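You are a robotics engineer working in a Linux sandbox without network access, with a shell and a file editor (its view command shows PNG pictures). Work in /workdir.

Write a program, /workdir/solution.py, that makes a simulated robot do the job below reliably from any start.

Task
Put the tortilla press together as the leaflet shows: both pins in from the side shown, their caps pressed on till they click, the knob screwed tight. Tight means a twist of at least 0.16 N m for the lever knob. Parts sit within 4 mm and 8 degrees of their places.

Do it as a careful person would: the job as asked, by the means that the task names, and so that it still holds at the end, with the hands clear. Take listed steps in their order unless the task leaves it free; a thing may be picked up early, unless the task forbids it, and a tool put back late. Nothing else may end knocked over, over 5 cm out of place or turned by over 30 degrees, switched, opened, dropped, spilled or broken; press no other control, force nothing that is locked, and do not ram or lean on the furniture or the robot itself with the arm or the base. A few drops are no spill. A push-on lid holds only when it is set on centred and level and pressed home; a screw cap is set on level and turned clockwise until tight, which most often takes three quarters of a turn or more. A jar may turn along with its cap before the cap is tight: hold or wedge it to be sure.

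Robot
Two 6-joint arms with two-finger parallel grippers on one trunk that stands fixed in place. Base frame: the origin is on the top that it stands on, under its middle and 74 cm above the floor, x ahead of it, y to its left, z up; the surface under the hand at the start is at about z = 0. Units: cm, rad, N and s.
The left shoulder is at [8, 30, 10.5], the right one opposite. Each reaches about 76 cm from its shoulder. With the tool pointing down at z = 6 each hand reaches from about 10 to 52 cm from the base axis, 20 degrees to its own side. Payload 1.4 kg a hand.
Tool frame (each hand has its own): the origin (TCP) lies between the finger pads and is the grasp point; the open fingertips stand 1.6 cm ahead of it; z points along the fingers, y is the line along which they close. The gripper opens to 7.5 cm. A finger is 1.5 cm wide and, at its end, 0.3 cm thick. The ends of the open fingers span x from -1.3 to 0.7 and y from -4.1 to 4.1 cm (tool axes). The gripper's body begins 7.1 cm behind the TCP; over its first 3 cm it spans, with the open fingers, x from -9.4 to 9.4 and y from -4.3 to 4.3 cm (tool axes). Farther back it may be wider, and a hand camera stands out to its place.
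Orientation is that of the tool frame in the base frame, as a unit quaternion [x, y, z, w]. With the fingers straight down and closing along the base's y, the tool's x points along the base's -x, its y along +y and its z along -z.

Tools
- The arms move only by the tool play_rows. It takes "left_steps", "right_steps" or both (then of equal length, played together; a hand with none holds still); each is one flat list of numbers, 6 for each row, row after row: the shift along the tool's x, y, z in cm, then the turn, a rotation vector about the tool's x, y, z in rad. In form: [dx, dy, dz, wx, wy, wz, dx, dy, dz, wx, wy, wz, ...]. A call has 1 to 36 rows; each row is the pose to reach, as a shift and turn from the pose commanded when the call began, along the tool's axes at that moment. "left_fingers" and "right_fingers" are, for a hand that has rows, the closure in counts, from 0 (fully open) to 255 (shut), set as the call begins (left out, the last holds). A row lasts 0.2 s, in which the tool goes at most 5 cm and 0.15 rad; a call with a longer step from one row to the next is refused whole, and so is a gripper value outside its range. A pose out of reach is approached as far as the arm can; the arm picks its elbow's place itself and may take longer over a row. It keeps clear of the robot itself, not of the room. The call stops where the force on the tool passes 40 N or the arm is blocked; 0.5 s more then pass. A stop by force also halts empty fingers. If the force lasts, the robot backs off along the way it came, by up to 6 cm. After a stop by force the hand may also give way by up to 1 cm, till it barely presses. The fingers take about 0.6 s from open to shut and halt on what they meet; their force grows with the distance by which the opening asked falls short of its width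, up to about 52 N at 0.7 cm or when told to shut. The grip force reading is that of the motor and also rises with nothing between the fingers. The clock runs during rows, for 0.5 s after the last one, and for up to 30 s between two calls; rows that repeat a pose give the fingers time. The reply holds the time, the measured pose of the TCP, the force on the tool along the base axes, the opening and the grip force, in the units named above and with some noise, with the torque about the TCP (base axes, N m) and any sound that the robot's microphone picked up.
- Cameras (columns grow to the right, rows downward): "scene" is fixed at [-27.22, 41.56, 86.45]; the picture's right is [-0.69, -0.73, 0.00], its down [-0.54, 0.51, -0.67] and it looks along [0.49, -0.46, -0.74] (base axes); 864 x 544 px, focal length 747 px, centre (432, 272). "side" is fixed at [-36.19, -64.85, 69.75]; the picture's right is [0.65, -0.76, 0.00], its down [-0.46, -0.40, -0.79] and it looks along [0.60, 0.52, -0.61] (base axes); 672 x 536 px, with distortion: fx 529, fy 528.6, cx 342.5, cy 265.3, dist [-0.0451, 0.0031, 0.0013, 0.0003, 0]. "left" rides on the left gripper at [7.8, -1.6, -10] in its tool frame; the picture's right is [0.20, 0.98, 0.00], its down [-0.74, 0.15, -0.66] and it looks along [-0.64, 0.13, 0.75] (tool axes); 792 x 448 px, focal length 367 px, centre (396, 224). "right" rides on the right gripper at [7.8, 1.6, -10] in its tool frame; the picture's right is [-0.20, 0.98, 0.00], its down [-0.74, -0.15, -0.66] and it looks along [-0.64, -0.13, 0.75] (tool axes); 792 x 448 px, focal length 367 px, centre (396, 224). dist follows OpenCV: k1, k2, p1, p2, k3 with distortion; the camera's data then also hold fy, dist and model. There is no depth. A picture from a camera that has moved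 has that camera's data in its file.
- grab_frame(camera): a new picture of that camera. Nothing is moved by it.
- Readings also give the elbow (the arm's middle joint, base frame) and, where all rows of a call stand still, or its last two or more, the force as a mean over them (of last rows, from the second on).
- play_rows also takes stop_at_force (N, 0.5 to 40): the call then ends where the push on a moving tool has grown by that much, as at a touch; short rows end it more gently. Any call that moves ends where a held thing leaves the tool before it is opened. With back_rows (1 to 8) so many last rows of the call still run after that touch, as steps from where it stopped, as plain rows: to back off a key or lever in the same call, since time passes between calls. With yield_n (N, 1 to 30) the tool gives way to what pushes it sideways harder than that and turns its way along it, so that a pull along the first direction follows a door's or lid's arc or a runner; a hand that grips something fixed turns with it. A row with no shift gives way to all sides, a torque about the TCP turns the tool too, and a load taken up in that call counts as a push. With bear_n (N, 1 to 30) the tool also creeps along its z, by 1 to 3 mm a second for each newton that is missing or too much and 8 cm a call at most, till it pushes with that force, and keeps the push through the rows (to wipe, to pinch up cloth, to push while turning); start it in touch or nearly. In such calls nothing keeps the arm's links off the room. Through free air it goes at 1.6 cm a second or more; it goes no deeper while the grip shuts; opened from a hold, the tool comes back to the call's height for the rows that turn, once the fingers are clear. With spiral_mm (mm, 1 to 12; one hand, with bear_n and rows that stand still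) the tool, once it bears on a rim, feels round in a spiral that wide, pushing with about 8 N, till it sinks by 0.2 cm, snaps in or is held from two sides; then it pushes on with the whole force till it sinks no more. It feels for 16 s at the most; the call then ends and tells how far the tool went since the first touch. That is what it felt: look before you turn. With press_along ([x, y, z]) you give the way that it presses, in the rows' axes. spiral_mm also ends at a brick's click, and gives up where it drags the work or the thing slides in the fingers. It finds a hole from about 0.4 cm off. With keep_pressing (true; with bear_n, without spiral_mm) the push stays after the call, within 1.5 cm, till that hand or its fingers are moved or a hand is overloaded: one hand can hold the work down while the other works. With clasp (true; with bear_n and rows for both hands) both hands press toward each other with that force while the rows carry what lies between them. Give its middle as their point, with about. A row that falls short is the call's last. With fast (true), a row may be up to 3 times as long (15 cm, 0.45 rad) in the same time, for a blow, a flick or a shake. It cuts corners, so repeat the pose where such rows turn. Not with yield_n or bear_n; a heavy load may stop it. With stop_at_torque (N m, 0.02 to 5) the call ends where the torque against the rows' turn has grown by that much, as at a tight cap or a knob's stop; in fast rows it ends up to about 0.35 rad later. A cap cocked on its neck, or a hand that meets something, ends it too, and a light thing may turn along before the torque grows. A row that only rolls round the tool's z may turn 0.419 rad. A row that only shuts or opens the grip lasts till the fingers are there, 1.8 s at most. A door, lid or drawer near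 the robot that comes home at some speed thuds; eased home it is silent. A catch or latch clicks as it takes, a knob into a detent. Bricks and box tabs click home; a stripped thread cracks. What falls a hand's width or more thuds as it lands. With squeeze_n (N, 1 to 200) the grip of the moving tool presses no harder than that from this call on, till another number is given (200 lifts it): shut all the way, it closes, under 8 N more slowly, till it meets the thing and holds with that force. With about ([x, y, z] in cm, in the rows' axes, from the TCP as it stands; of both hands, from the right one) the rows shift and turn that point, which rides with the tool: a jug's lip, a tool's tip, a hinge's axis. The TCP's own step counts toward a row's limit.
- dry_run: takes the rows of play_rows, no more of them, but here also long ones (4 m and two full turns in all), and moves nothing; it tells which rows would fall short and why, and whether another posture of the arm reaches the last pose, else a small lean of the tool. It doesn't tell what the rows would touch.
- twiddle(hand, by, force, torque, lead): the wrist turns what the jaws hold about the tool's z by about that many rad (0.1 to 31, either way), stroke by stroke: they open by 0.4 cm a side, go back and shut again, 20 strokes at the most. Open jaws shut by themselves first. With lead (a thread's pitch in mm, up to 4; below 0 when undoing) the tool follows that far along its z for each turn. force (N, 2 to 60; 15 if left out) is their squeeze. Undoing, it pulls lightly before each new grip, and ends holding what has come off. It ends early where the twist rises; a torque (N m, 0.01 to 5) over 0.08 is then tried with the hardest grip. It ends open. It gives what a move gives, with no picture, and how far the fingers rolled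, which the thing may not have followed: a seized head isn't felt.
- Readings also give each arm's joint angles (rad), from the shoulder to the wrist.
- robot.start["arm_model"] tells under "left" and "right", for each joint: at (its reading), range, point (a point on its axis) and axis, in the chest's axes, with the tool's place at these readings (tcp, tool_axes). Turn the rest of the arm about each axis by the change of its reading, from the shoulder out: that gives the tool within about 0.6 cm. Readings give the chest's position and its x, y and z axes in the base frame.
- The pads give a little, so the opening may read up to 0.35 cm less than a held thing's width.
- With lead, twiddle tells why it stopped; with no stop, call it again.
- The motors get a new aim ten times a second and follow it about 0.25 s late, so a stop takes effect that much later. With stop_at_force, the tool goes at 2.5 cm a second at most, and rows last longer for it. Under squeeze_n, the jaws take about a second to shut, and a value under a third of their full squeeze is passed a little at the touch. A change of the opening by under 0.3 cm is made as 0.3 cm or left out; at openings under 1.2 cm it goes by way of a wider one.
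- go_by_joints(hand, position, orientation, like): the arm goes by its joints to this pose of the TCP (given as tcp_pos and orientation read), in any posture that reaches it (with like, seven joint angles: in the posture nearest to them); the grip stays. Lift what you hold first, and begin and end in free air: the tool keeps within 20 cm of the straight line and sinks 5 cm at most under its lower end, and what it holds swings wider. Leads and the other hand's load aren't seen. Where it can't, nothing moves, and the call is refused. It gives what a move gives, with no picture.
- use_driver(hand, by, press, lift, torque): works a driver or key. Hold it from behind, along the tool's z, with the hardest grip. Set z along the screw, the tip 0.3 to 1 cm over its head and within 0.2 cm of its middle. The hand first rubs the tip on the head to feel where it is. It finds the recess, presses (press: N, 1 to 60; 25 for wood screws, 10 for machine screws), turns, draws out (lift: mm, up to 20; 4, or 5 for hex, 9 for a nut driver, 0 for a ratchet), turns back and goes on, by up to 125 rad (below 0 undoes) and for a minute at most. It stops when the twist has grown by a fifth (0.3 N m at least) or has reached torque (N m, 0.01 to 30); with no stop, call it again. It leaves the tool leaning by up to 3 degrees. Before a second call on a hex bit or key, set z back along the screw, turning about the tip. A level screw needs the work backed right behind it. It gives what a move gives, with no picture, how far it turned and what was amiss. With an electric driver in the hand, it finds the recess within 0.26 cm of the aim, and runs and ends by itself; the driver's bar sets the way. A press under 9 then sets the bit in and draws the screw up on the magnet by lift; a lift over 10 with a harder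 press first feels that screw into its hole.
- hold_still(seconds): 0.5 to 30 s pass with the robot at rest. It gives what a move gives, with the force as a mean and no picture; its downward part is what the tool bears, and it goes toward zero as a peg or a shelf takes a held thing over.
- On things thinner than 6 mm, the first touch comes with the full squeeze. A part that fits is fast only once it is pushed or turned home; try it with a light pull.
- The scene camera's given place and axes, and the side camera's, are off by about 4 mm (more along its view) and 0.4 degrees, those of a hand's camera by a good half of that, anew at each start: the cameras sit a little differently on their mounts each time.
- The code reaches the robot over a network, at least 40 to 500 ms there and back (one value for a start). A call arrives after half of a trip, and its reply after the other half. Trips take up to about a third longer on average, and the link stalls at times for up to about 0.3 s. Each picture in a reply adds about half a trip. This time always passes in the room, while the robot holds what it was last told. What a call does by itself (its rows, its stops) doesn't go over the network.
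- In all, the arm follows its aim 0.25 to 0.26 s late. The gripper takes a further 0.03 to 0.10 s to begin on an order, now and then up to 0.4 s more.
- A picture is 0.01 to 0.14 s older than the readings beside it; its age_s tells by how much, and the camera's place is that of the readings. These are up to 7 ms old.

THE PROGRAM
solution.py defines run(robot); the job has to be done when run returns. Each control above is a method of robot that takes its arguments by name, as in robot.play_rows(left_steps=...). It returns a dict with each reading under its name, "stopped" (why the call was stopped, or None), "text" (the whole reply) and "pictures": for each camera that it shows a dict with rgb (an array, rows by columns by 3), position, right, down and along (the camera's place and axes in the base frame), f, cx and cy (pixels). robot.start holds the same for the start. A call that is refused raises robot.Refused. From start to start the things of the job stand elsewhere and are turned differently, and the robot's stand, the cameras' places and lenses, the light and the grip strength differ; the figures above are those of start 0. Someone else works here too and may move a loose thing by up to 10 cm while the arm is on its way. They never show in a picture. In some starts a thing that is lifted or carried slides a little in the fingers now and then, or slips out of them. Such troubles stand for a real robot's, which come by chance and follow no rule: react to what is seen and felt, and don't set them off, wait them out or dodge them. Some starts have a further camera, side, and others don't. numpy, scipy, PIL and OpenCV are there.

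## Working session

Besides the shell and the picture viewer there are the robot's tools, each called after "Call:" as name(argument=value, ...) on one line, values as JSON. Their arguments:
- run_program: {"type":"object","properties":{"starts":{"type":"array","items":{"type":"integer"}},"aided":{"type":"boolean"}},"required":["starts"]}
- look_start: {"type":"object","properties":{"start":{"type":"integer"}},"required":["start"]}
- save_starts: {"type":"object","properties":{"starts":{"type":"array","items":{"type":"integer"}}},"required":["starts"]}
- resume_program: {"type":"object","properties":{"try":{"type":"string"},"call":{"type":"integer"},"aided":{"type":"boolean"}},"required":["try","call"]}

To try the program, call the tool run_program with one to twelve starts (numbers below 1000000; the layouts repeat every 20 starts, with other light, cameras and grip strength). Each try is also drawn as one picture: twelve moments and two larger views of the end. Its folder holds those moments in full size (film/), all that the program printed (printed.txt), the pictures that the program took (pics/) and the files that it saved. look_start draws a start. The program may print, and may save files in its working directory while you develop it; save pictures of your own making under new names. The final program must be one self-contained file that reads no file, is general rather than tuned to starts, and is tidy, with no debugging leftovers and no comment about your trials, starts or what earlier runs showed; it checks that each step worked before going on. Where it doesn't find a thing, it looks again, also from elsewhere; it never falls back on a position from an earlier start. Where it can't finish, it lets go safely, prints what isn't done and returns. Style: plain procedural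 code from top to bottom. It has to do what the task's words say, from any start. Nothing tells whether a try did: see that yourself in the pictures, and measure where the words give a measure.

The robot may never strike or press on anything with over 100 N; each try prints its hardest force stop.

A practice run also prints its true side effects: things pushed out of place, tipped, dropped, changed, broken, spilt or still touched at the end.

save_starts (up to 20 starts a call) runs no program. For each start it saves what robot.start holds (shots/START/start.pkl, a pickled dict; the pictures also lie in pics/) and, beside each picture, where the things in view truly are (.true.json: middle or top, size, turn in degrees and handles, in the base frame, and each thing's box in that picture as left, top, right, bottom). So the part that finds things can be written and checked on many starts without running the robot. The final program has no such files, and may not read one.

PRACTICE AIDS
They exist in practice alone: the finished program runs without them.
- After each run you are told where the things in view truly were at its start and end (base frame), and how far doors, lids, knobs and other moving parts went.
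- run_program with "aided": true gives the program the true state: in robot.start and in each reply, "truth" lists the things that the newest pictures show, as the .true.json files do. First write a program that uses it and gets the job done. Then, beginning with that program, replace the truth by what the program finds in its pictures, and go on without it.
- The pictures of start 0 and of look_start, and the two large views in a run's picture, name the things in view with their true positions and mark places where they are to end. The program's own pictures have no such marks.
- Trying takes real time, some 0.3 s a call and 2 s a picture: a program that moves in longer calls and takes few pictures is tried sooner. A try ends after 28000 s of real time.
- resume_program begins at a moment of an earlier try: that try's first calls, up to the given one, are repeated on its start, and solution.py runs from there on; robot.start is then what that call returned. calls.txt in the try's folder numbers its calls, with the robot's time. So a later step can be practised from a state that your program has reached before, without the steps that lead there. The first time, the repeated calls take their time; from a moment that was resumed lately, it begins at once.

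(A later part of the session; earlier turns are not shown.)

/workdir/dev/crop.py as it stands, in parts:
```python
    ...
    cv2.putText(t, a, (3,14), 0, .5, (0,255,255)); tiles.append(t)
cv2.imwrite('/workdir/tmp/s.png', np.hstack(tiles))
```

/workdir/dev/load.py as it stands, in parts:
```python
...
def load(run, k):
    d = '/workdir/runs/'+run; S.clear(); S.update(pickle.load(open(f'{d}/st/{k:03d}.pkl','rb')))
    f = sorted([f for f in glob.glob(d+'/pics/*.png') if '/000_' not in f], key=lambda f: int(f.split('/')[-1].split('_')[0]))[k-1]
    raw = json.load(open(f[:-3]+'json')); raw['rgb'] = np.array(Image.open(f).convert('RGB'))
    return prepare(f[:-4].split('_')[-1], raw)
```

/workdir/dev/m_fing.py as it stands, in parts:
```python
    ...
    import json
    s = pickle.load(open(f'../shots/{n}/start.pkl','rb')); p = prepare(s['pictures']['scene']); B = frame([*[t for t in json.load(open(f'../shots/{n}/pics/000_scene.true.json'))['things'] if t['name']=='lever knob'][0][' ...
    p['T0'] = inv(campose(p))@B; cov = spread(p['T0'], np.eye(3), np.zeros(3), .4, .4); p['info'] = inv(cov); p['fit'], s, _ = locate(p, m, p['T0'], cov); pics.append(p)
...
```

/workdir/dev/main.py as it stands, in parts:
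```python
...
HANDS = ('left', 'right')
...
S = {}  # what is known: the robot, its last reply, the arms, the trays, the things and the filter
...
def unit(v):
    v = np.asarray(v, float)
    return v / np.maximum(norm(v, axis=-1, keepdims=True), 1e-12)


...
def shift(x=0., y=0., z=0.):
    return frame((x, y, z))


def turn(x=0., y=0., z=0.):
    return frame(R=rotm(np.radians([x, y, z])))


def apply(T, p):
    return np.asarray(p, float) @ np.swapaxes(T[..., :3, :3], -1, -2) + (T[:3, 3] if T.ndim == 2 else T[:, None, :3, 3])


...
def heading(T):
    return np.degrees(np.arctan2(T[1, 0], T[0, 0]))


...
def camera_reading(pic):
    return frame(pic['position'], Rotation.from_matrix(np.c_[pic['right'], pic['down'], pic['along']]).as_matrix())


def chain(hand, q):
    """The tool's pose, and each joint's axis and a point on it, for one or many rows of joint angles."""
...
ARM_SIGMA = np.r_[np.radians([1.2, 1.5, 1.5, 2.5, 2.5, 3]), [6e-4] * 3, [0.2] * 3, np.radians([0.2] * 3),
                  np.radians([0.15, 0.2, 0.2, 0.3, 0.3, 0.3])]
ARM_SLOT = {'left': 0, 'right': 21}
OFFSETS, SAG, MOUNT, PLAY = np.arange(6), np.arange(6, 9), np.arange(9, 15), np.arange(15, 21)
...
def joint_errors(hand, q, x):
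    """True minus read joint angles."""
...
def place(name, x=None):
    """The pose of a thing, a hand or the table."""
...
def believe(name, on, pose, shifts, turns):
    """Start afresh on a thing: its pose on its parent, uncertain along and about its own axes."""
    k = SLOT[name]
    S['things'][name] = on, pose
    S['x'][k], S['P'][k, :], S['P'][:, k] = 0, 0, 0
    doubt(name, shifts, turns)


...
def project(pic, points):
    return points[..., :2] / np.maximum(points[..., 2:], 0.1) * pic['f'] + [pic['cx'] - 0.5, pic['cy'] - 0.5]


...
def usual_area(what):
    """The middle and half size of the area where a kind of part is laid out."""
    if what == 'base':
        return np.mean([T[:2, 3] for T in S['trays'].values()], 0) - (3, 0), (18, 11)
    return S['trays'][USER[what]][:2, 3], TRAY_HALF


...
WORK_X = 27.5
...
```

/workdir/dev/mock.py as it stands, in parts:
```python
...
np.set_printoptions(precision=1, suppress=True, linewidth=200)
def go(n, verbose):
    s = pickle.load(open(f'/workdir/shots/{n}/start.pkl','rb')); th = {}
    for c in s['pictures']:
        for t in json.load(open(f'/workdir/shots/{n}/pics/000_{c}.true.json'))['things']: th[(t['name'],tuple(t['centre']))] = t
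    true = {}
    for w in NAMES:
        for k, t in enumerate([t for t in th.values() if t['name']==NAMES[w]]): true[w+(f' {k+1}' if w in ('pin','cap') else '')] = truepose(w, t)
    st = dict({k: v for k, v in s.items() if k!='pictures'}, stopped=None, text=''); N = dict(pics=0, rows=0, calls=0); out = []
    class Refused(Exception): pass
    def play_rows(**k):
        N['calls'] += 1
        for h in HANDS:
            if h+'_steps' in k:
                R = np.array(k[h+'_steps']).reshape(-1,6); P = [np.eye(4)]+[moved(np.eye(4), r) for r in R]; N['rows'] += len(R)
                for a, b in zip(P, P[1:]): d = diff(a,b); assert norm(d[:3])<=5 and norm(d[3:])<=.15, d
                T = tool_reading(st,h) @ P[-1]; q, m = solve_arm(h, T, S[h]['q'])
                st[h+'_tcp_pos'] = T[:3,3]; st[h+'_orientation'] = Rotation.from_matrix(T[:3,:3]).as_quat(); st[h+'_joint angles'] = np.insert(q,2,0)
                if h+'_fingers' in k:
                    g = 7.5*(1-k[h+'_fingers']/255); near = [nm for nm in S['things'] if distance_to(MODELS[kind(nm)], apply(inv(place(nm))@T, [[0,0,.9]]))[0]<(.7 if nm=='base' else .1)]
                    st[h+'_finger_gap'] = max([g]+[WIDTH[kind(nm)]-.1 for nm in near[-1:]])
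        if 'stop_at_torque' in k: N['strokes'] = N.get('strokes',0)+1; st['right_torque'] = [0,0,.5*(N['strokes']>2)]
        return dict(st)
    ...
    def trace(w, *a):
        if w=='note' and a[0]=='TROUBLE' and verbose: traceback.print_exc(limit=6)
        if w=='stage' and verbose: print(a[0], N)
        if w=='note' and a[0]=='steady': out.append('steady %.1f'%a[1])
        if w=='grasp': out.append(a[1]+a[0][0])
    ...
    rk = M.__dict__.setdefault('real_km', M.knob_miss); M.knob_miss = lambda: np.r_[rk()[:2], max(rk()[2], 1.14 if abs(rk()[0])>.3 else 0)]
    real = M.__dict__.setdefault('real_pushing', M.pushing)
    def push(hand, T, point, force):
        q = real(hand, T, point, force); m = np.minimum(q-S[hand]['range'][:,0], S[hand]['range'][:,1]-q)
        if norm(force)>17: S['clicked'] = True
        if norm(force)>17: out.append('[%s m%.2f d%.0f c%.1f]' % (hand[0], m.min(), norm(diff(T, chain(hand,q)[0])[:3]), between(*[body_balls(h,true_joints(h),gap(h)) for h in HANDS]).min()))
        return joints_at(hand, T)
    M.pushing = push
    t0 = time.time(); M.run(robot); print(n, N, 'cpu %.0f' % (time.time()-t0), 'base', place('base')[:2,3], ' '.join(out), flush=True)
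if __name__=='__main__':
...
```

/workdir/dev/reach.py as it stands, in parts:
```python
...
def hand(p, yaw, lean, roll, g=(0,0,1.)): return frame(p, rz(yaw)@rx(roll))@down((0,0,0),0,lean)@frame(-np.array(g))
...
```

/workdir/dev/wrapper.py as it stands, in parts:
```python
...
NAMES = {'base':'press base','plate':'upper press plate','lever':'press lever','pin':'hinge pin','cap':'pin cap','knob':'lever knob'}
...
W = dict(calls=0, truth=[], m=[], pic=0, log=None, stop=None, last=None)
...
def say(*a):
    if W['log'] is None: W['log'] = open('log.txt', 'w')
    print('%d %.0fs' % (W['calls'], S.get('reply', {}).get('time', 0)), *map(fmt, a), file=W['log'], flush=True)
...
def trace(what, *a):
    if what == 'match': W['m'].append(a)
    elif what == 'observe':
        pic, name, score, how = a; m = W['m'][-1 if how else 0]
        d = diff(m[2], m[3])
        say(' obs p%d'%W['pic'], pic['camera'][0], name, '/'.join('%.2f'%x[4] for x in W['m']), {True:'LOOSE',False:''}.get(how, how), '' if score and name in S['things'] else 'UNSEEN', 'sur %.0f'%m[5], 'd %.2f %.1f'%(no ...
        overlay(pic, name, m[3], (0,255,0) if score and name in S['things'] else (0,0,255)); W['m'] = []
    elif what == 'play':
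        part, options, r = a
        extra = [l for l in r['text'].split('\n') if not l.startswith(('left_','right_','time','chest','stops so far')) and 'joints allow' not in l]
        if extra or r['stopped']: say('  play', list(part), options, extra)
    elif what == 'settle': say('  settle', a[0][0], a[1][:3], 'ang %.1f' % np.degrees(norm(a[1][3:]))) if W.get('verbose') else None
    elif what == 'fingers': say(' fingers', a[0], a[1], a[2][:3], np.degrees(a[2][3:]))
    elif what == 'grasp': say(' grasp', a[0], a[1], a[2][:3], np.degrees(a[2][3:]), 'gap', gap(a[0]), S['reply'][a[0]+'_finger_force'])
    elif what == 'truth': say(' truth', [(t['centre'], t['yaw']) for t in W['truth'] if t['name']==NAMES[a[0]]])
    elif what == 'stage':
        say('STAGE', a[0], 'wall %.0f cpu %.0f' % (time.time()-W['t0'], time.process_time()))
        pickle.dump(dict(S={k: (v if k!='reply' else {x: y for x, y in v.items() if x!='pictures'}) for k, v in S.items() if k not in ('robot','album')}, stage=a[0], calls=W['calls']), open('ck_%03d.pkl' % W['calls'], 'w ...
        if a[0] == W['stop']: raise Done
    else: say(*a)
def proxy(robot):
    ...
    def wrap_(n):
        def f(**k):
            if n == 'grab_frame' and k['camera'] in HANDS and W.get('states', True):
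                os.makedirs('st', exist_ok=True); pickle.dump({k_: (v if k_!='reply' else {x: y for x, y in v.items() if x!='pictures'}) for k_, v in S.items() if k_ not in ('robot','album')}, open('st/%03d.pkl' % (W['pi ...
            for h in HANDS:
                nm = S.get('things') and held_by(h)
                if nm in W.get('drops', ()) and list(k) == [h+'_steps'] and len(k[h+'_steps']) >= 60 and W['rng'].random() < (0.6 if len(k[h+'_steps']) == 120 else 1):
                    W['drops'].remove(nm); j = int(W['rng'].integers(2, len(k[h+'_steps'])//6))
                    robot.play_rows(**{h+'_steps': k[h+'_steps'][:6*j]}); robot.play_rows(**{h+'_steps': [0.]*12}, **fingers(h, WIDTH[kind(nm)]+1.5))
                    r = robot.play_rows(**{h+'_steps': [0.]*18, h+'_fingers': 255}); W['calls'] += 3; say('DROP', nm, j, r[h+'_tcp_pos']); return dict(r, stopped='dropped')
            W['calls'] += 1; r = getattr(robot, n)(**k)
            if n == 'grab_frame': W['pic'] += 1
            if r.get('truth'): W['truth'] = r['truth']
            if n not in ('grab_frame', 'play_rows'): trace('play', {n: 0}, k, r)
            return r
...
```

View /workdir/runs/018_start111/film.png

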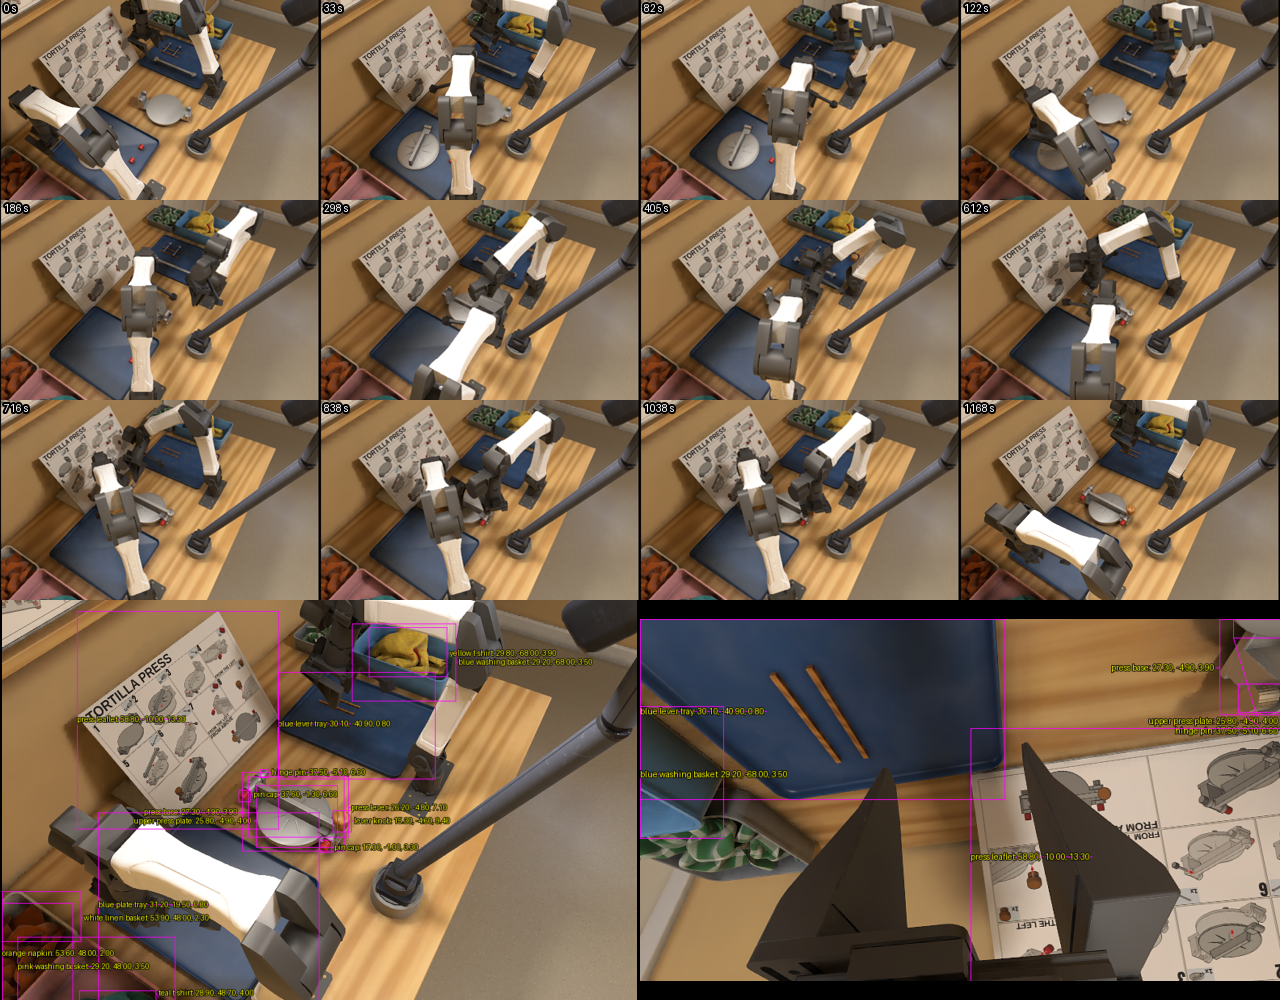

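```bash
cd /workdir; cat tmp/t0.txt; ls runs/018_start117 runs/018_start117/film; cp solution.py tmp/solution_018.py; cp -r src tmp/src_v5; cat runs/018_start117/printed.txt; head -5 runs/018_start117/calls.txt
```

```text
    fell 0.6230816005527128 [27.90  5.52  3.17] [-0.12  0.02  0.99]
017_start1 29 plate True err [ 0.83  0.03 -0.12] old [0.90 0.01 -0.10] yaw 0.4 cpu 21
    fell 0.5017445494876785 [20.77 -7.92  1.43] [ 0.20 -0.58  0.79]
017_start1 50 pin 1 True err [ 0.54  0.01 -0.10] old [1.14 0.59 -1.60] cpu 17
    fell 0.5495652223924569 [ 16.08 -10.80   0.81] [-0.13 -0.96  0.24]
017_start14 41 pin 1 True err [ 0.12  0.18 -0.16] old [0.09 0.24 -0.36] cpu 17
    fell 0.4205074395298076 [18.17 -9.74  0.75] [-0.09 -0.47  0.88]
017_start14 48 pin 1 True err [ 0.03  0.12 -0.24] old [0.25 0.21 -0.09] cpu 17
    fell 0.6408982229532088 [20.13 11.88  0.91] [ 0.02 -0.57  0.82]
017_start14 71 cap 1 True err [-0.65  0.54  0.08] old [-0.68 0.60 0.29] cpu 4
    fell 0.3749894289859308 [ 28.06 -11.53   2.98] [-0.29 -0.64  0.71]
017_start15 42 pin 1 True err [ 0.10 -0.95 -0.09] old [-0.59 -0.20 -0.21] cpu 16
    fell 0.4437554202291687 [ 28.12 -10.94   2.74] [-0.28  0.33  0.90]
017_start15 46 pin 1 True err [ 0.01 -0.42 -0.24] old [0.24 -0.24 0.07] cpu 15
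    fell 0.32727936150899756 [ 50.20 -10.42   0.98] [ 0.00 -0.04  1.00]
017_start15 78 lever False err  old [-4.81 -5.39 -0.45] yaw -2.6 cpu 44
    fell 0.6049614921650278 [49.88 -9.87  1.00] [-0.00  0.00  1.00]
017_start15 82 lever True err [-0.02 -0.56 -0.33] old [0.21 -0.55 -0.23] yaw -1.3 cpu 45
    fell 0.5799520955601742 [ 41.88 -29.30   1.32] [-0.02  0.90  0.44]
017_start16 42 pin 1 True err [-1.10 -0.98 -0.10] old [-1.10 -0.94 -0.26] cpu 17
    fell 0.4947877034735797 [38.21 -0.90  7.01] [ 0.03 -0.06  1.00]
017_start16 75 lever True err [-0.60 -0.70  0.14] old [-0.88 -0.63 -2.09] yaw -0.5 cpu 42
    fell 0.4454173363888347 [37.59 -0.65  1.30] [-0.23 -0.00  0.97]
017_start16 80 lever True err [-0.98 -0.65 -2.74] old [-0.73 -0.44 -0.77] yaw -0.3 cpu 41
    fell 0.47329112774107734 [ 38.48 -28.97   1.25] [-0.02 -0.51  0.86]
017_start16 100 pin 2 True err [-1.17 -0.97 -0.16] old [-1.21 -0.92 -0.31] cpu 14
    fell 0.6752172262981649 [37.93  4.60  0.87] [-0.01 -0.10  0.99]
017_start16 126 cap 2 True err [-0.70 -0.70 -0.01] old [-0.66 -0.68 0.08] cpu 4
    fell 0.5493860673490318 [39.83 11.41 -0.18] [-0.00 -0.00  1.00]
017_start17 27 plate True err [-0.24 -0.30 -0.12] old [-0.26 -0.36 -0.06] yaw -0.4 cpu 20
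    fell 0.4660781597311663 [ 45.05 -13.19   1.61] [-0.01  0.43  0.90]
017_start17 71 lever True err [-0.74 -0.70 -0.30] old [-0.60 -1.61 1.43] yaw 178.3 cpu 61
    fell 0.5458297956789576 [ 45.18 -13.01   1.44] [-0.00  0.46  0.89]
017_start17 78 lever True err [-0.71 -0.65 -0.29] old [-0.89 -0.50 -3.44] yaw -0.5 cpu 61
    fell 0.49047507816799324 [28.58  1.37  3.06] [-0.12  0.02  0.99]
017_start7 29 plate True err [-0.47 -0.00 -0.23] old [-0.33 0.04 -0.12] yaw 0.7 cpu 18
    fell 0.5321966005906759 [ 46.54 -37.82   0.83] [-0.04 -0.45  0.89]
017_start7 51 pin 1 True err [-0.18 -0.51 -0.54] old [-0.30 -0.46 -0.42] cpu 16
    fell 0.49449375509686727 [ 27.46 -12.06   0.81] [0.15 0.41 0.90]
017_start7 98 pin 2 True err [-0.48 -0.34 -0.18] old [-0.61 -0.05 -0.57] cpu 14
    fell 0.3288100351233289 [27.71 -9.95  0.01] [0.26 0.21 0.94]
017_start7 133 knob False err  old [-0.55 -0.17 -1.03] cpu 3
    fell 0.29847665904999315 [ 27.14 -10.72  -0.03] [-0.06 -0.20  0.98]
017_start7 138 knob False err  old [-0.80 -0.08 0.08] cpu 3
    fell 0.3572211296605258 [ 27.84 -10.33  -0.05] [0.28 0.11 0.95]
017_start7 143 knob False err  old [-0.66 -0.15 -0.60] cpu 3
runs/018_start117:
calls.txt
film
film.png
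pics
printed.txt
solution.py

runs/018_start117/film:
00_0s.png
01_41s.png
02_85s.png
03_141s.png
04_214s.png
05_339s.png
06_526s.png
07_641s.png
08_805s.png
09_961s.png
10_1187s.png
11_1461s.png
Trouble (fit the lever): the lever is not in line with its hinge
Trouble (fit the second pin): the pin stuck in its hinge
The press is put together.
1 0.3 s grab_frame
2 0.9 s grab_frame
3 1.6 s grab_frame
4 2.2 s grab_frame
5 7.4 s play_rows
```

```bash
cd /workdir; ls shots | tr '\n' ' '; cat > dev/t1.py <<'EOF'
import json, glob, pickle
from main import *
from PIL import Image
ims=[]
for d in sorted(glob.glob('/workdir/shots/*'), key=lambda s:int(s.split('/')[-1])):
    j=json.load(open(d+'/pics/000_scene.true.json')); t=[t for t in j['things'] if 'leaflet' in t['name']][0]
    if len(ims)==0: print(t)
    raw=json.load(open(d+'/pics/000_scene.json')); rgb=cv2.imread(d+'/pics/000_scene.png')
    c=np.array(t['centre']); up=unit([0.5,0,1]); right=np.array([0,-1.,0])
    u,v=np.meshgrid(np.arange(-22,22,.14),np.arange(15,-15,-.14))
    P=c+u[...,None]*right+v[...,None]*up
    uv=project(raw, apply(inv(camera_reading(raw)),P)).astype(np.float32)
    im=cv2.remap(rgb,uv,None,cv2.INTER_CUBIC); cv2.putText(im,d.split('/')[-1],(2,14),0,.5,(0,0,255),1); ims.append(im)
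while len(ims)%5: ims.append(0*ims[0])
cv2.imwrite('/workdir/tmp/s.png',np.vstack([np.hstack(ims[k:k+5]) for k in range(0,min(len(ims),25),5)]))
EOF
cd dev; python3 t1.py
```

```text
0 1 10 11 12 13 14 15 16 17 18 19 2 3 4 5 6 7 8 9 {'name': 'press leaflet', 'centre': [58.8, -10.0, 13.3], 'size': [42.0, 19.3, 26.5], 'yaw': -90.0, 'tilt': 0, 'foot_top_z': [0.0, 26.5], 'box': [130, 0, 426, 281]}Traceback (most recent call last):
  File "/workdir/dev/t1.py", line 6, in <module>
    j=json.load(open(d+'/pics/000_scene.true.json')); t=[t for t in j['things'] if 'leaflet' in t['name']][0]
                                                        ~~~~~~~~~~~~~~~~~~~~~~~~~~~~~~~~~~~~~~~~~~~~~~~~~~^^^
IndexError: list index out of range
```

View /workdir/tmp/s.png

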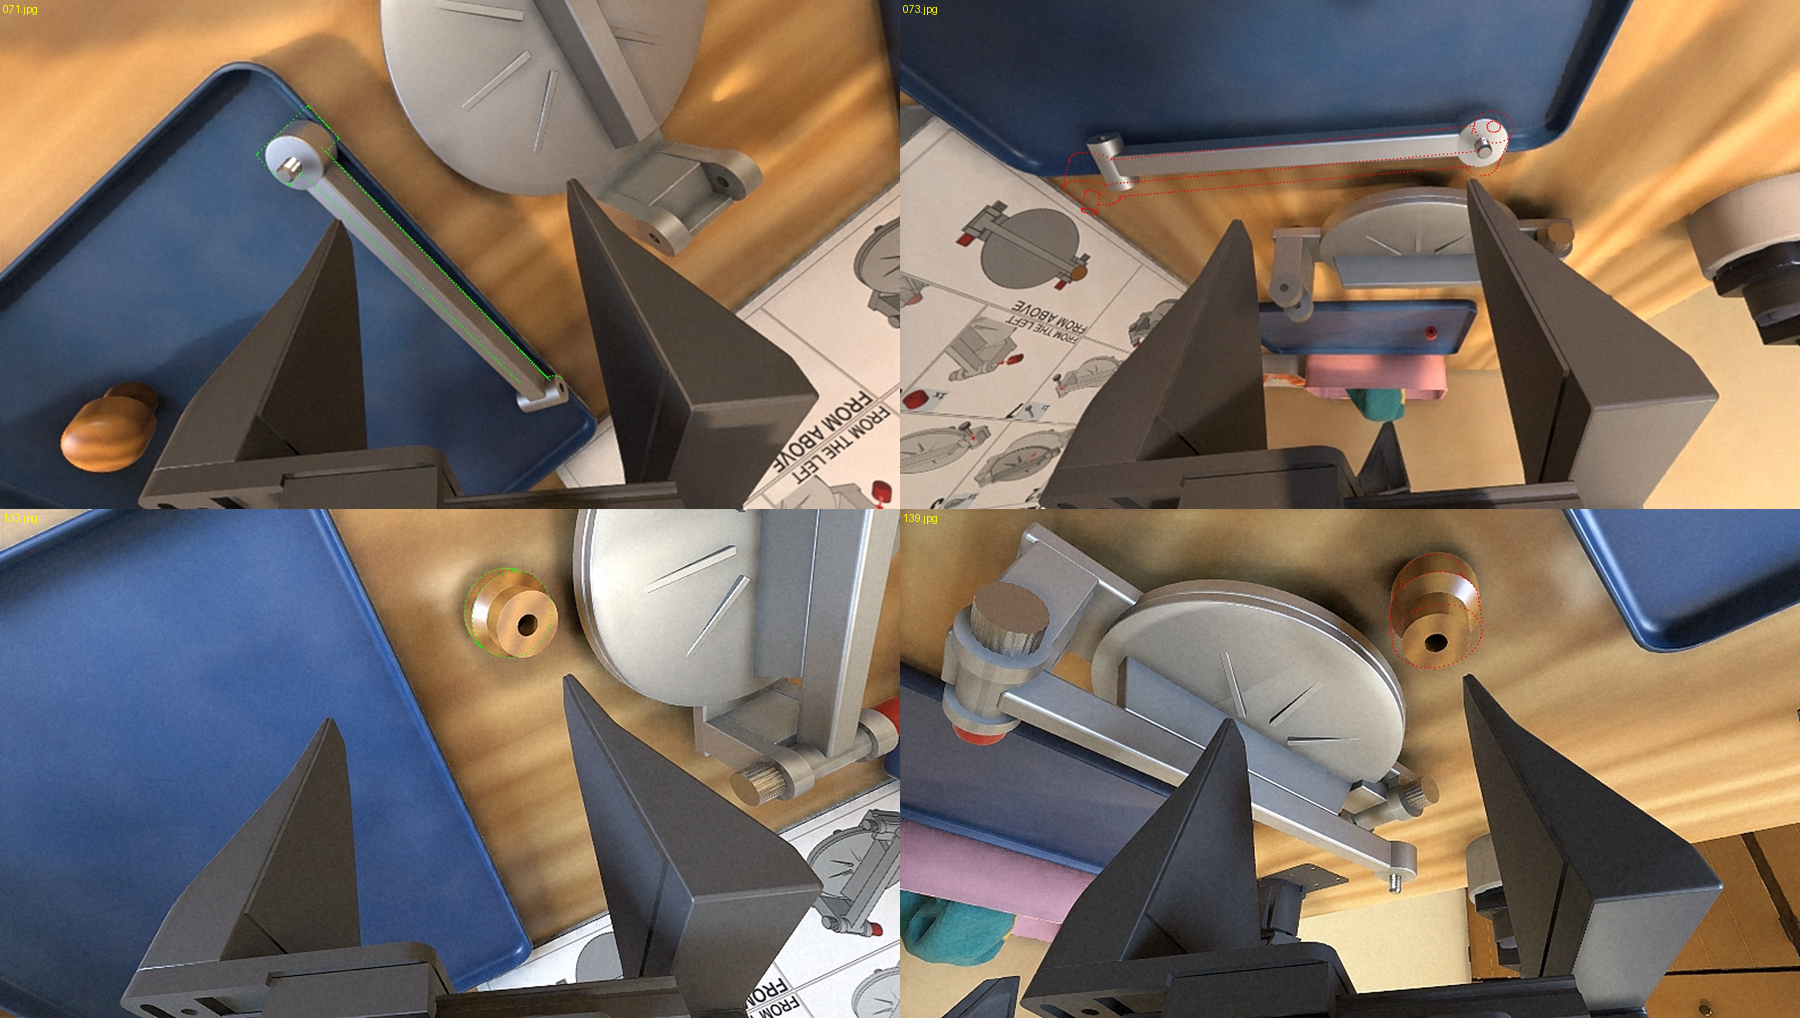

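```bash
cd /workdir/dev; python3 - <<'EOF'
s=open('t1.py').read()
s=s.replace("j=json.load(open(d+'/pics/000_scene.true.json')); t=[t for t in j['things'] if 'leaflet' in t['name']][0]","t=[t for f in glob.glob(d+'/pics/*.true.json') for t in json.load(open(f))['things'] if 'leaflet' in t['name']]\n    if not t: continue\n    t=t[0]")
open('t1.py','w').write(s)
EOF
python3 t1.py
```

```text
{'name': 'press leaflet', 'centre': [58.8, -10.0, 13.3], 'size': [42.0, 19.3, 26.5], 'yaw': -90.0, 'tilt': 0, 'foot_top_z': [0.0, 26.5], 'box': [333, 90, 541, 276]}
```

View /workdir/tmp/s.png

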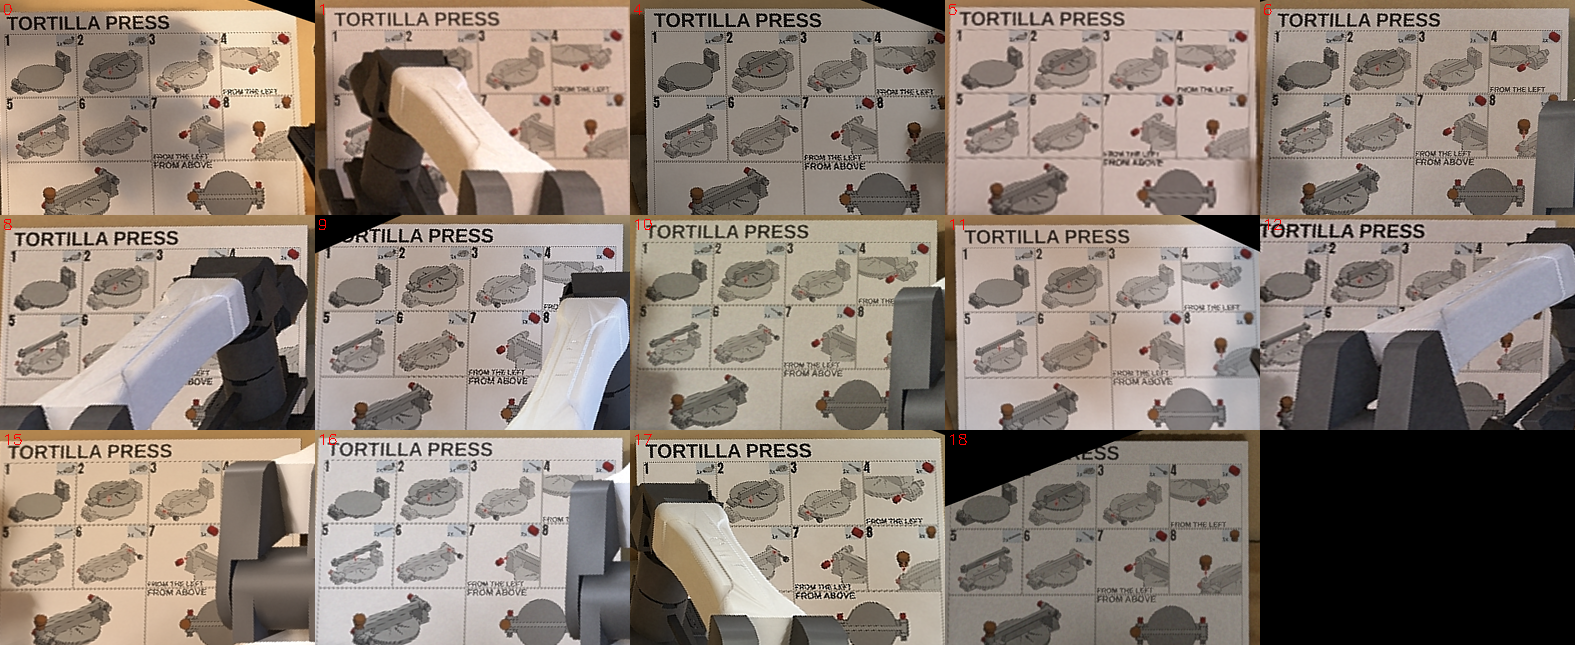

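```bash
cd /workdir; python3 - <<'EOF'
import cv2, glob, numpy as np
ims=[]
for r in '013_start22 014_start43 017_start7 013_start13 017_start14 013_start19'.split():
    f=sorted(glob.glob(f'runs/{r}/film/*.png'))[-1]; im=cv2.imread(f); h,w=im.shape[:2]
    im=cv2.resize(im[:int(h*.65),:int(w*.55)],(600,450),interpolation=cv2.INTER_CUBIC); cv2.putText(im,r,(2,14),0,.5,(0,0,255),1); ims.append(im)
cv2.imwrite('tmp/s.png',np.vstack([np.hstack(ims[:3]),np.hstack(ims[3:])]))
EOF
```

```text
(no output)
```

View /workdir/tmp/s.png

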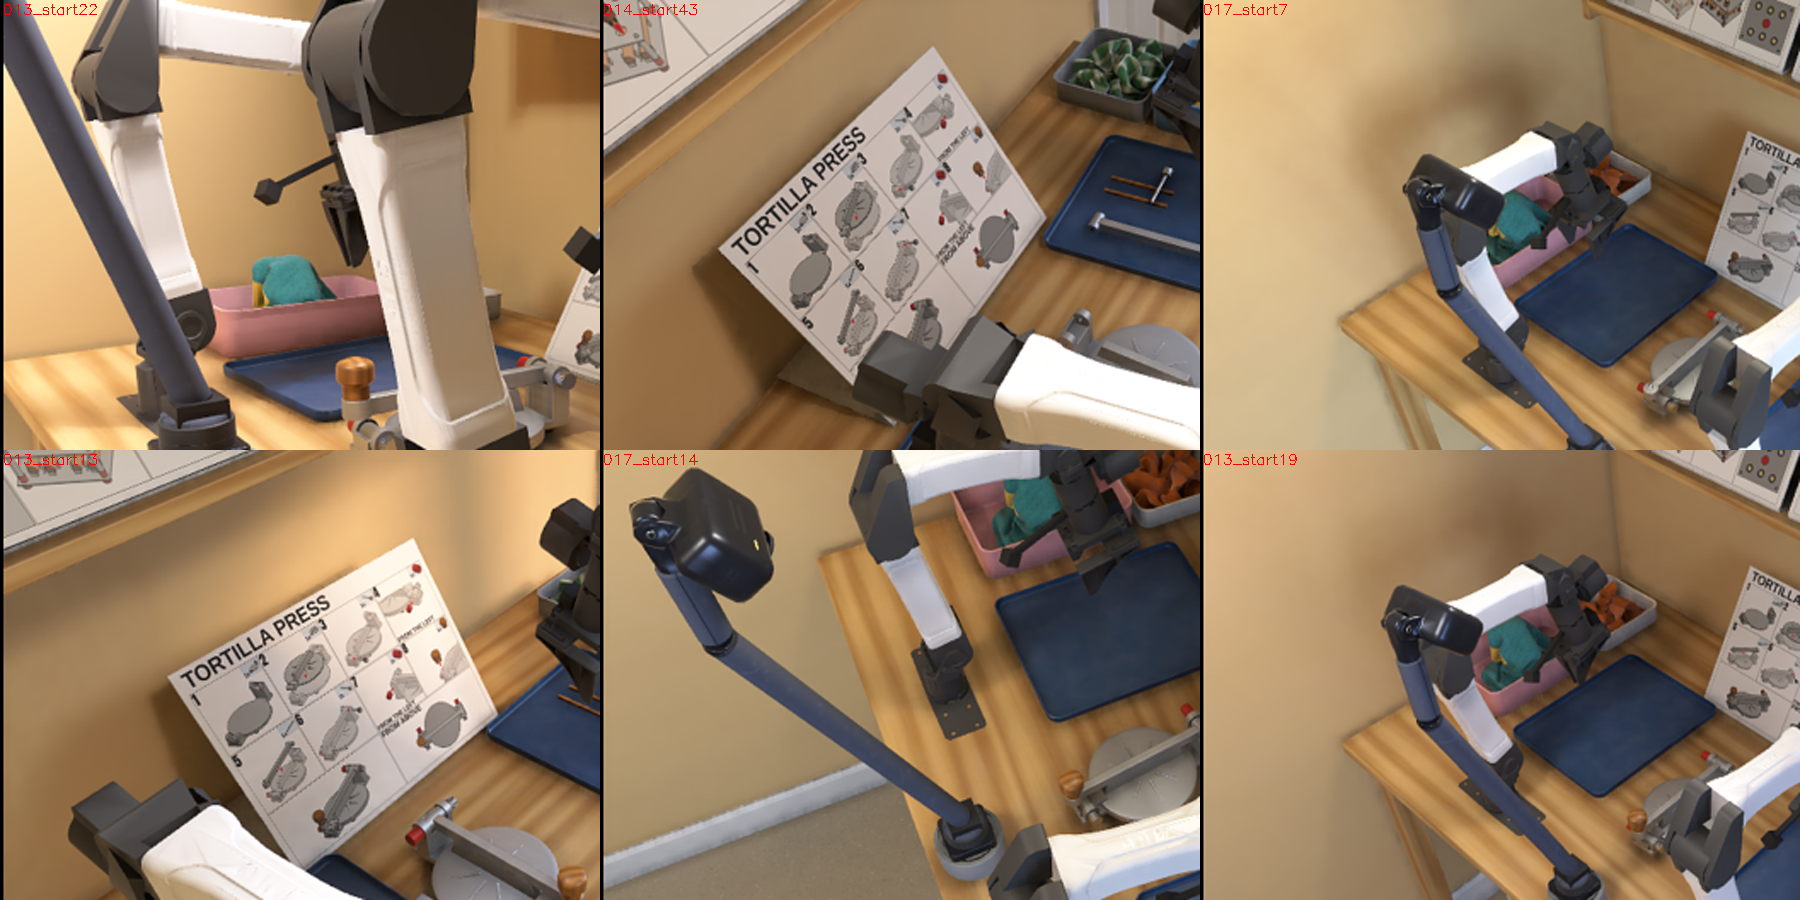

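```bash
cd /workdir/dev; python3 - <<'EOF'
s=open('mock.py').read()
s=s.replace("def go(n, verbose):\n","def go(seed, verbose):\n    n = seed % 20; rng = np.random.default_rng(seed)\n")
s=s.replace("""        if w=='stage' and verbose""","""        if w=='stage' and a[0]=='find the base' and seed >= 20:
            for h in HANDS: S['x'][ARM_SLOT[h]+OFFSETS] = rng.normal(0, 1, 6).clip(-2, 2)*ARM_SIGMA[OFFSETS]
        if w=='stage' and a[0]=='fit the plate' and seed >= 20:
            mid = usual_area('base')[0][1]; believe('base', 'table', shift(WORK_X+rng.uniform(-3,3), np.clip(mid+rng.uniform(-6.5,6.5), -8.5, 8.5))@turn(z=rng.uniform(-8,8)), .1, 1); out.append('B %s %.0f' % (place('base')[:2,3], heading(place('base'))))
        if w=='stage' and verbose""")
s=s.replace("print(n, N,","print(seed, N,").replace("if norm(force)>17: out.append","if 17<norm(force) and not out[-1].startswith('['+hand[0]): out.append")
open('mock.py','w').write(s)
s=open('wrapper.py').read()
s=s.replace("if r.get('truth'): W['truth'] = r['truth']","if r.get('truth'): W['truth'] = r['truth']; W.setdefault('all', {}).update({t['name']: t for t in r['truth']})")
s=s.replace("""        say('STAGE', a[0], 'wall""","""        A = W.get('all', {}); b = A.get(NAMES['base'])
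        if b: say('REL', *[x for w in ('plate', 'lever', 'knob') if NAMES[w] in A for x in (w, apply(turn(z=-b['yaw']-90), np.array(A[NAMES[w]]['centre'])-b['centre']), int(A[NAMES[w]]['yaw']-b['yaw']))], 'base', b['centre'], b['yaw']+90)
        say('STAGE', a[0], 'wall""")
open('wrapper.py','w').write(s)
EOF
export OMP_NUM_THREADS=1; (python3 mock.py $(seq 20 29) > ../tmp/m1.txt 2>&1 &); python3 mock.py $(seq 30 39) > ../tmp/m2.txt 2>&1; sleep 20; cat ../tmp/m1.txt ../tmp/m2.txt | grep -v 'put together' | sed 's/{.*} cpu//'
```

```text
Trouble (fit the plate): the grip on the plate failed
Trouble (fit the plate): the grip on the plate failed
Trouble (fit the plate): the grip on the plate failed
Trouble (fit the plate): the grip on the plate failed
Trouble (fit the plate): the grip on the plate failed
Trouble (fit the plate): the grip on the plate failed
Not done: fit the plate, fit the first pin, fit the first cap, fit the lever, fit the second pin, fit the second cap, fit the knob, straighten the lever
20  13 base [26.3 -8.5] baser B [26.3 -8.5] -7 platel platel platel platel platel platel
Trouble (fit the plate): the grip on the plate failed
Trouble (fit the plate): the grip on the plate failed
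Trouble (fit the plate): the grip on the plate failed
Trouble (fit the plate): the grip on the plate failed
Trouble (fit the plate): the grip on the plate failed
Trouble (fit the plate): the grip on the plate failed
Not done: fit the plate, fit the first pin, fit the first cap, fit the lever, fit the second pin, fit the second cap, fit the knob, straighten the lever
21  13 base [30.5  6.2] basel B [30.5  6.2] 6 platel platel platel platel platel platel
Trouble (fit the first pin): the grip on the pin failed
Trouble (fit the first pin): the grip on the pin failed
Trouble (fit the first pin): the grip on the pin failed
Trouble (fit the first pin): the grip on the pin failed
Trouble (fit the first pin): the grip on the pin failed
Trouble (fit the first pin): the grip on the pin failed
Not done: fit the first pin, fit the first cap, fit the lever, fit the second pin, fit the second cap, fit the knob, straighten the lever
22  19 base [27.4 -2.8] basel B [27.4 -2.8] -5 platel pin 1r pin 1r pin 1r pin 1r pin 1r pin 1r
Trouble (fit the first pin): the grip on the pin failed
Trouble (fit the first pin): the grip on the pin failed
Trouble (fit the first pin): the grip on the pin failed
Trouble (fit the first pin): the grip on the pin failed
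Trouble (fit the first pin): the grip on the pin failed
Trouble (fit the first pin): the grip on the pin failed
Not done: fit the first pin, fit the first cap, fit the lever, fit the second pin, fit the second cap, fit the knob, straighten the lever
23  21 base [24.9 -0.8] basel B [24.9 -0.8] -3 platel pin 1r pin 1r pin 1r pin 1r pin 1r pin 1r
Trouble (fit the plate): the grip on the plate failed
Trouble (fit the plate): the grip on the plate failed
Trouble (fit the plate): the grip on the plate failed
Trouble (fit the plate): the grip on the plate failed
Trouble (fit the plate): the grip on the plate failed
Trouble (fit the plate): the grip on the plate failed
Not done: fit the plate, fit the first pin, fit the first cap, fit the lever, fit the second pin, fit the second cap, fit the knob, straighten the lever
24  13 base [24.7 -6.1] baser B [24.7 -6.1] 2 platel platel platel platel platel platel
Trouble (fit the plate): the grip on the plate failed
Trouble (fit the plate): the grip on the plate failed
Trouble (fit the plate): the grip on the plate failed
Trouble (fit the plate): the grip on the plate failed
Trouble (fit the plate): the grip on the plate failed
Trouble (fit the plate): the grip on the plate failed
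Not done: fit the plate, fit the first pin, fit the first cap, fit the lever, fit the second pin, fit the second cap, fit the knob, straighten the lever
25  14 base [26.6 -1.3] basel B [26.6 -1.3] -6 platel platel platel platel platel platel
Trouble (fit the plate): the grip on the plate failed
Trouble (fit the plate): the grip on the plate failed
Trouble (fit the plate): the grip on the plate failed
Trouble (fit the plate): the grip on the plate failed
Trouble (fit the plate): the grip on the plate failed
Trouble (fit the plate): the grip on the plate failed
Not done: fit the plate, fit the first pin, fit the first cap, fit the lever, fit the second pin, fit the second cap, fit the knob, straighten the lever
26  13 base [30.3  8.5] basel B [30.3  8.5] -5 platel platel platel platel platel platel
Trouble (set the base out): the grip on the base failed
Trouble (draw back): the grip on the base failed
Trouble (set the base out): the grip on the base failed
Trouble (draw back): the grip on the base failed
Trouble (set the base out): the grip on the base failed
Trouble (draw back): the grip on the base failed
Trouble (set the base out): the grip on the base failed
Trouble (draw back): the grip on the base failed
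Trouble (set the base out): the grip on the base failed
Trouble (draw back): the grip on the base failed
Trouble (set the base out): the grip on the base failed
Trouble (draw back): the grip on the base failed
Not done: set the base out, fit the plate, fit the first pin, fit the first cap, fit the lever, fit the second pin, fit the second cap, fit the knob, straighten the lever
27  24 base [33.2  1. ] basel basel basel basel basel basel basel basel basel basel basel basel
Trouble (fit the plate): the grip on the plate failed
Trouble (fit the plate): the grip on the plate failed
Trouble (fit the plate): the grip on the plate failed
Trouble (fit the plate): the grip on the plate failed
Trouble (fit the plate): the grip on the plate failed
Trouble (fit the plate): the grip on the plate failed
Not done: fit the plate, fit the first pin, fit the first cap, fit the lever, fit the second pin, fit the second cap, fit the knob, straighten the lever
28  13 base [29.4 -8.5] baser B [29.4 -8.5] 7 platel platel platel platel platel platel
29  54 base [30.4 -0.9] baser B [30.4 -0.9] 2 platel platel pin 1r cap 1l [l m0.93 d13 c6.1] [r m0.50 d5 c6.1] leverr pin 2r cap 2l [l m0.82 d11 c6.1] [r m0.52 d6 c6.1] steady 3.0 knobr
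Trouble (fit the plate): the grip on the plate failed
Trouble (fit the plate): the grip on the plate failed
Trouble (fit the plate): the grip on the plate failed
Trouble (fit the plate): the grip on the plate failed
Trouble (fit the plate): the grip on the plate failed
Trouble (fit the plate): the grip on the plate failed
Not done: fit the plate, fit the first pin, fit the first cap, fit the lever, fit the second pin, fit the second cap, fit the knob, straighten the lever
30  13 base [29.9  8. ] basel B [29.9  8. ] -0 platel platel platel platel platel platel
Trouble (fit the plate): the grip on the plate failed
Trouble (fit the plate): the grip on the plate failed
Trouble (fit the plate): the grip on the plate failed
Trouble (fit the plate): the grip on the plate failed
Trouble (fit the plate): the grip on the plate failed
Trouble (fit the plate): the grip on the plate failed
Not done: fit the plate, fit the first pin, fit the first cap, fit the lever, fit the second pin, fit the second cap, fit the knob, straighten the lever
31  13 base [28.7 -8.5] basel B [28.7 -8.5] -1 platel platel platel platel platel platel
Trouble (set the base out): the grip on the base failed
Trouble (draw back): the grip on the base failed
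Trouble (set the base out): the grip on the base failed
Trouble (draw back): the grip on the base failed
Trouble (set the base out): the grip on the base failed
Trouble (draw back): the grip on the base failed
Trouble (set the base out): the grip on the base failed
Trouble (draw back): the grip on the base failed
Trouble (set the base out): the grip on the base failed
Trouble (draw back): the grip on the base failed
Trouble (set the base out): the grip on the base failed
Trouble (draw back): the grip on the base failed
Not done: set the base out, fit the plate, fit the first pin, fit the first cap, fit the lever, fit the second pin, fit the second cap, fit the knob, straighten the lever
32  16 base [33.5  9.3] basel basel basel basel basel basel basel basel basel basel basel basel
Trouble (set the base out): the grip on the base failed
Trouble (draw back): the grip on the base failed
Trouble (set the base out): the grip on the base failed
Trouble (draw back): the grip on the base failed
Trouble (set the base out): the grip on the base failed
Trouble (draw back): the grip on the base failed
Trouble (set the base out): the grip on the base failed
Trouble (draw back): the grip on the base failed
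Trouble (set the base out): the grip on the base failed
Trouble (draw back): the grip on the base failed
Trouble (set the base out): the grip on the base failed
Trouble (draw back): the grip on the base failed
Not done: set the base out, fit the plate, fit the first pin, fit the first cap, fit the lever, fit the second pin, fit the second cap, fit the knob, straighten the lever
33  21 base [ 25.1 -10.4] baser baser baser baser baser baser baser baser baser baser baser baser
Trouble (fit the plate): the grip on the plate failed
Trouble (fit the plate): the grip on the plate failed
Trouble (fit the plate): the grip on the plate failed
Trouble (fit the plate): the grip on the plate failed
Trouble (fit the plate): the grip on the plate failed
Trouble (fit the plate): the grip on the plate failed
Not done: fit the plate, fit the first pin, fit the first cap, fit the lever, fit the second pin, fit the second cap, fit the knob, straighten the lever
34  16 base [29.1 -5.4] basel basel B [29.1 -5.4] 6 platel platel platel platel platel platel
Trouble (set the base out): the grip on the base failed
Trouble (draw back): the grip on the base failed
Trouble (set the base out): the grip on the base failed
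Trouble (draw back): the grip on the base failed
Trouble (set the base out): the grip on the base failed
Trouble (draw back): the grip on the base failed
Trouble (set the base out): the grip on the base failed
Trouble (draw back): the grip on the base failed
Trouble (set the base out): the grip on the base failed
Trouble (draw back): the grip on the base failed
Trouble (set the base out): the grip on the base failed
Trouble (draw back): the grip on the base failed
Not done: set the base out, fit the plate, fit the first pin, fit the first cap, fit the lever, fit the second pin, fit the second cap, fit the knob, straighten the lever
35  20 base [37.7  8.5] basel basel basel basel basel basel basel basel basel basel basel basel
Trouble (fit the plate): the grip on the plate failed
Trouble (fit the plate): the grip on the plate failed
Trouble (fit the plate): the grip on the plate failed
Trouble (fit the plate): the grip on the plate failed
Trouble (fit the plate): the grip on the plate failed
Trouble (fit the plate): the grip on the plate failed
Not done: fit the plate, fit the first pin, fit the first cap, fit the lever, fit the second pin, fit the second cap, fit the knob, straighten the lever
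36  14 base [28.4  8.5] baser B [28.4  8.5] -5 platel platel platel platel platel platel
Trouble (fit the first pin): the grip on the pin failed
Trouble (fit the first pin): the grip on the pin failed
Trouble (fit the first pin): the grip on the pin failed
Trouble (fit the first pin): the grip on the pin failed
Trouble (fit the first pin): the grip on the pin failed
Trouble (fit the first pin): the grip on the pin failed
Not done: fit the first pin, fit the first cap, fit the lever, fit the second pin, fit the second cap, fit the knob, straighten the lever
37  21 base [26.   0.1] basel B [26.   0.1] 3 platel pin 1r pin 1r pin 1r pin 1r pin 1r pin 1r
Trouble (fit the plate): the grip on the plate failed
Trouble (fit the plate): the grip on the plate failed
Trouble (fit the plate): the grip on the plate failed
Trouble (fit the plate): the grip on the plate failed
Trouble (fit the plate): the grip on the plate failed
Trouble (fit the plate): the grip on the plate failed
Not done: fit the plate, fit the first pin, fit the first cap, fit the lever, fit the second pin, fit the second cap, fit the knob, straighten the lever
38  14 base [26.9  5.2] basel B [26.9  5.2] -2 platel platel platel platel platel platel
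Trouble (find the base): the lever was not found
Trouble (draw back): the grip on the base failed
Trouble (find the base): the base was not found
Trouble (draw back): the grip on the base failed
Trouble (find the base): the base was not found
Trouble (draw back): the grip on the base failed
Trouble (find the base): the base was not found
Trouble (draw back): the grip on the base failed
Trouble (find the base): the base was not found
Trouble (draw back): the grip on the base failed
Trouble (find the base): the base was not found
Trouble (draw back): the grip on the base failed
Not done: find the base, set the base out, fit the plate, fit the first pin, fit the first cap, fit the lever, fit the second pin, fit the second cap, fit the knob, straighten the lever
39  50 base [37.5 -0.2] basel basel basel basel basel basel
```

```bash
cd /workdir/dev; python3 - <<'EOF'
s=open('mock.py').read()
s=s.replace("                if h+'_fingers' in k:\n","                if h+'_fingers' in k:\n                    T = chain(h, q+joint_errors(h, q, S['x']))[0]\n")
open('mock.py','w').write(s)
EOF
cat > mk.sh <<'EOF'
#!/bin/bash
# mk.sh FIRST LAST : mock runs on two cores, short report
cd /workdir/dev; export OMP_NUM_THREADS=1; rm -f ../tmp/mk_*.txt
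seq $1 $2 | xargs -P2 -I{} sh -c 'python3 mock.py {} > ../tmp/mk_{}.txt 2>&1'
for k in $(seq $1 $2); do if grep -q 'Trouble\|Error' ../tmp/mk_$k.txt; then awk '!s[$0]++' ../tmp/mk_$k.txt | sed 's/{.*} cpu//' | cut -c1-150; else echo -n "$k ok; "; fi; done
EOF
chmod +x mk.sh; ./mk.sh 22 39
```

```text
22 ok; 23 ok; 24 ok; 25 ok; 26 ok; 27 ok; 28 ok; 29 ok; 30 ok; 31 ok; 32 ok; Trouble (fit the first pin): the right hand found no free way
Not done: fit the first pin, fit the first cap, fit the lever, fit the second pin, fit the second cap, fit the knob, straighten the lever
33  24 base [25.2 -8.5] baser B [25.2 -8.5] -8 platel pin 1r
34 ok; 35 ok; 36 ok; 37 ok; 38 ok; Trouble (find the base): the lever was not found
Trouble (find the base): the base was not found
Not done: find the base, set the base out, fit the plate, fit the first pin, fit the first cap, fit the lever, fit the second pin, fit the second cap,
39  47 base [27.5  0. ] basel
```

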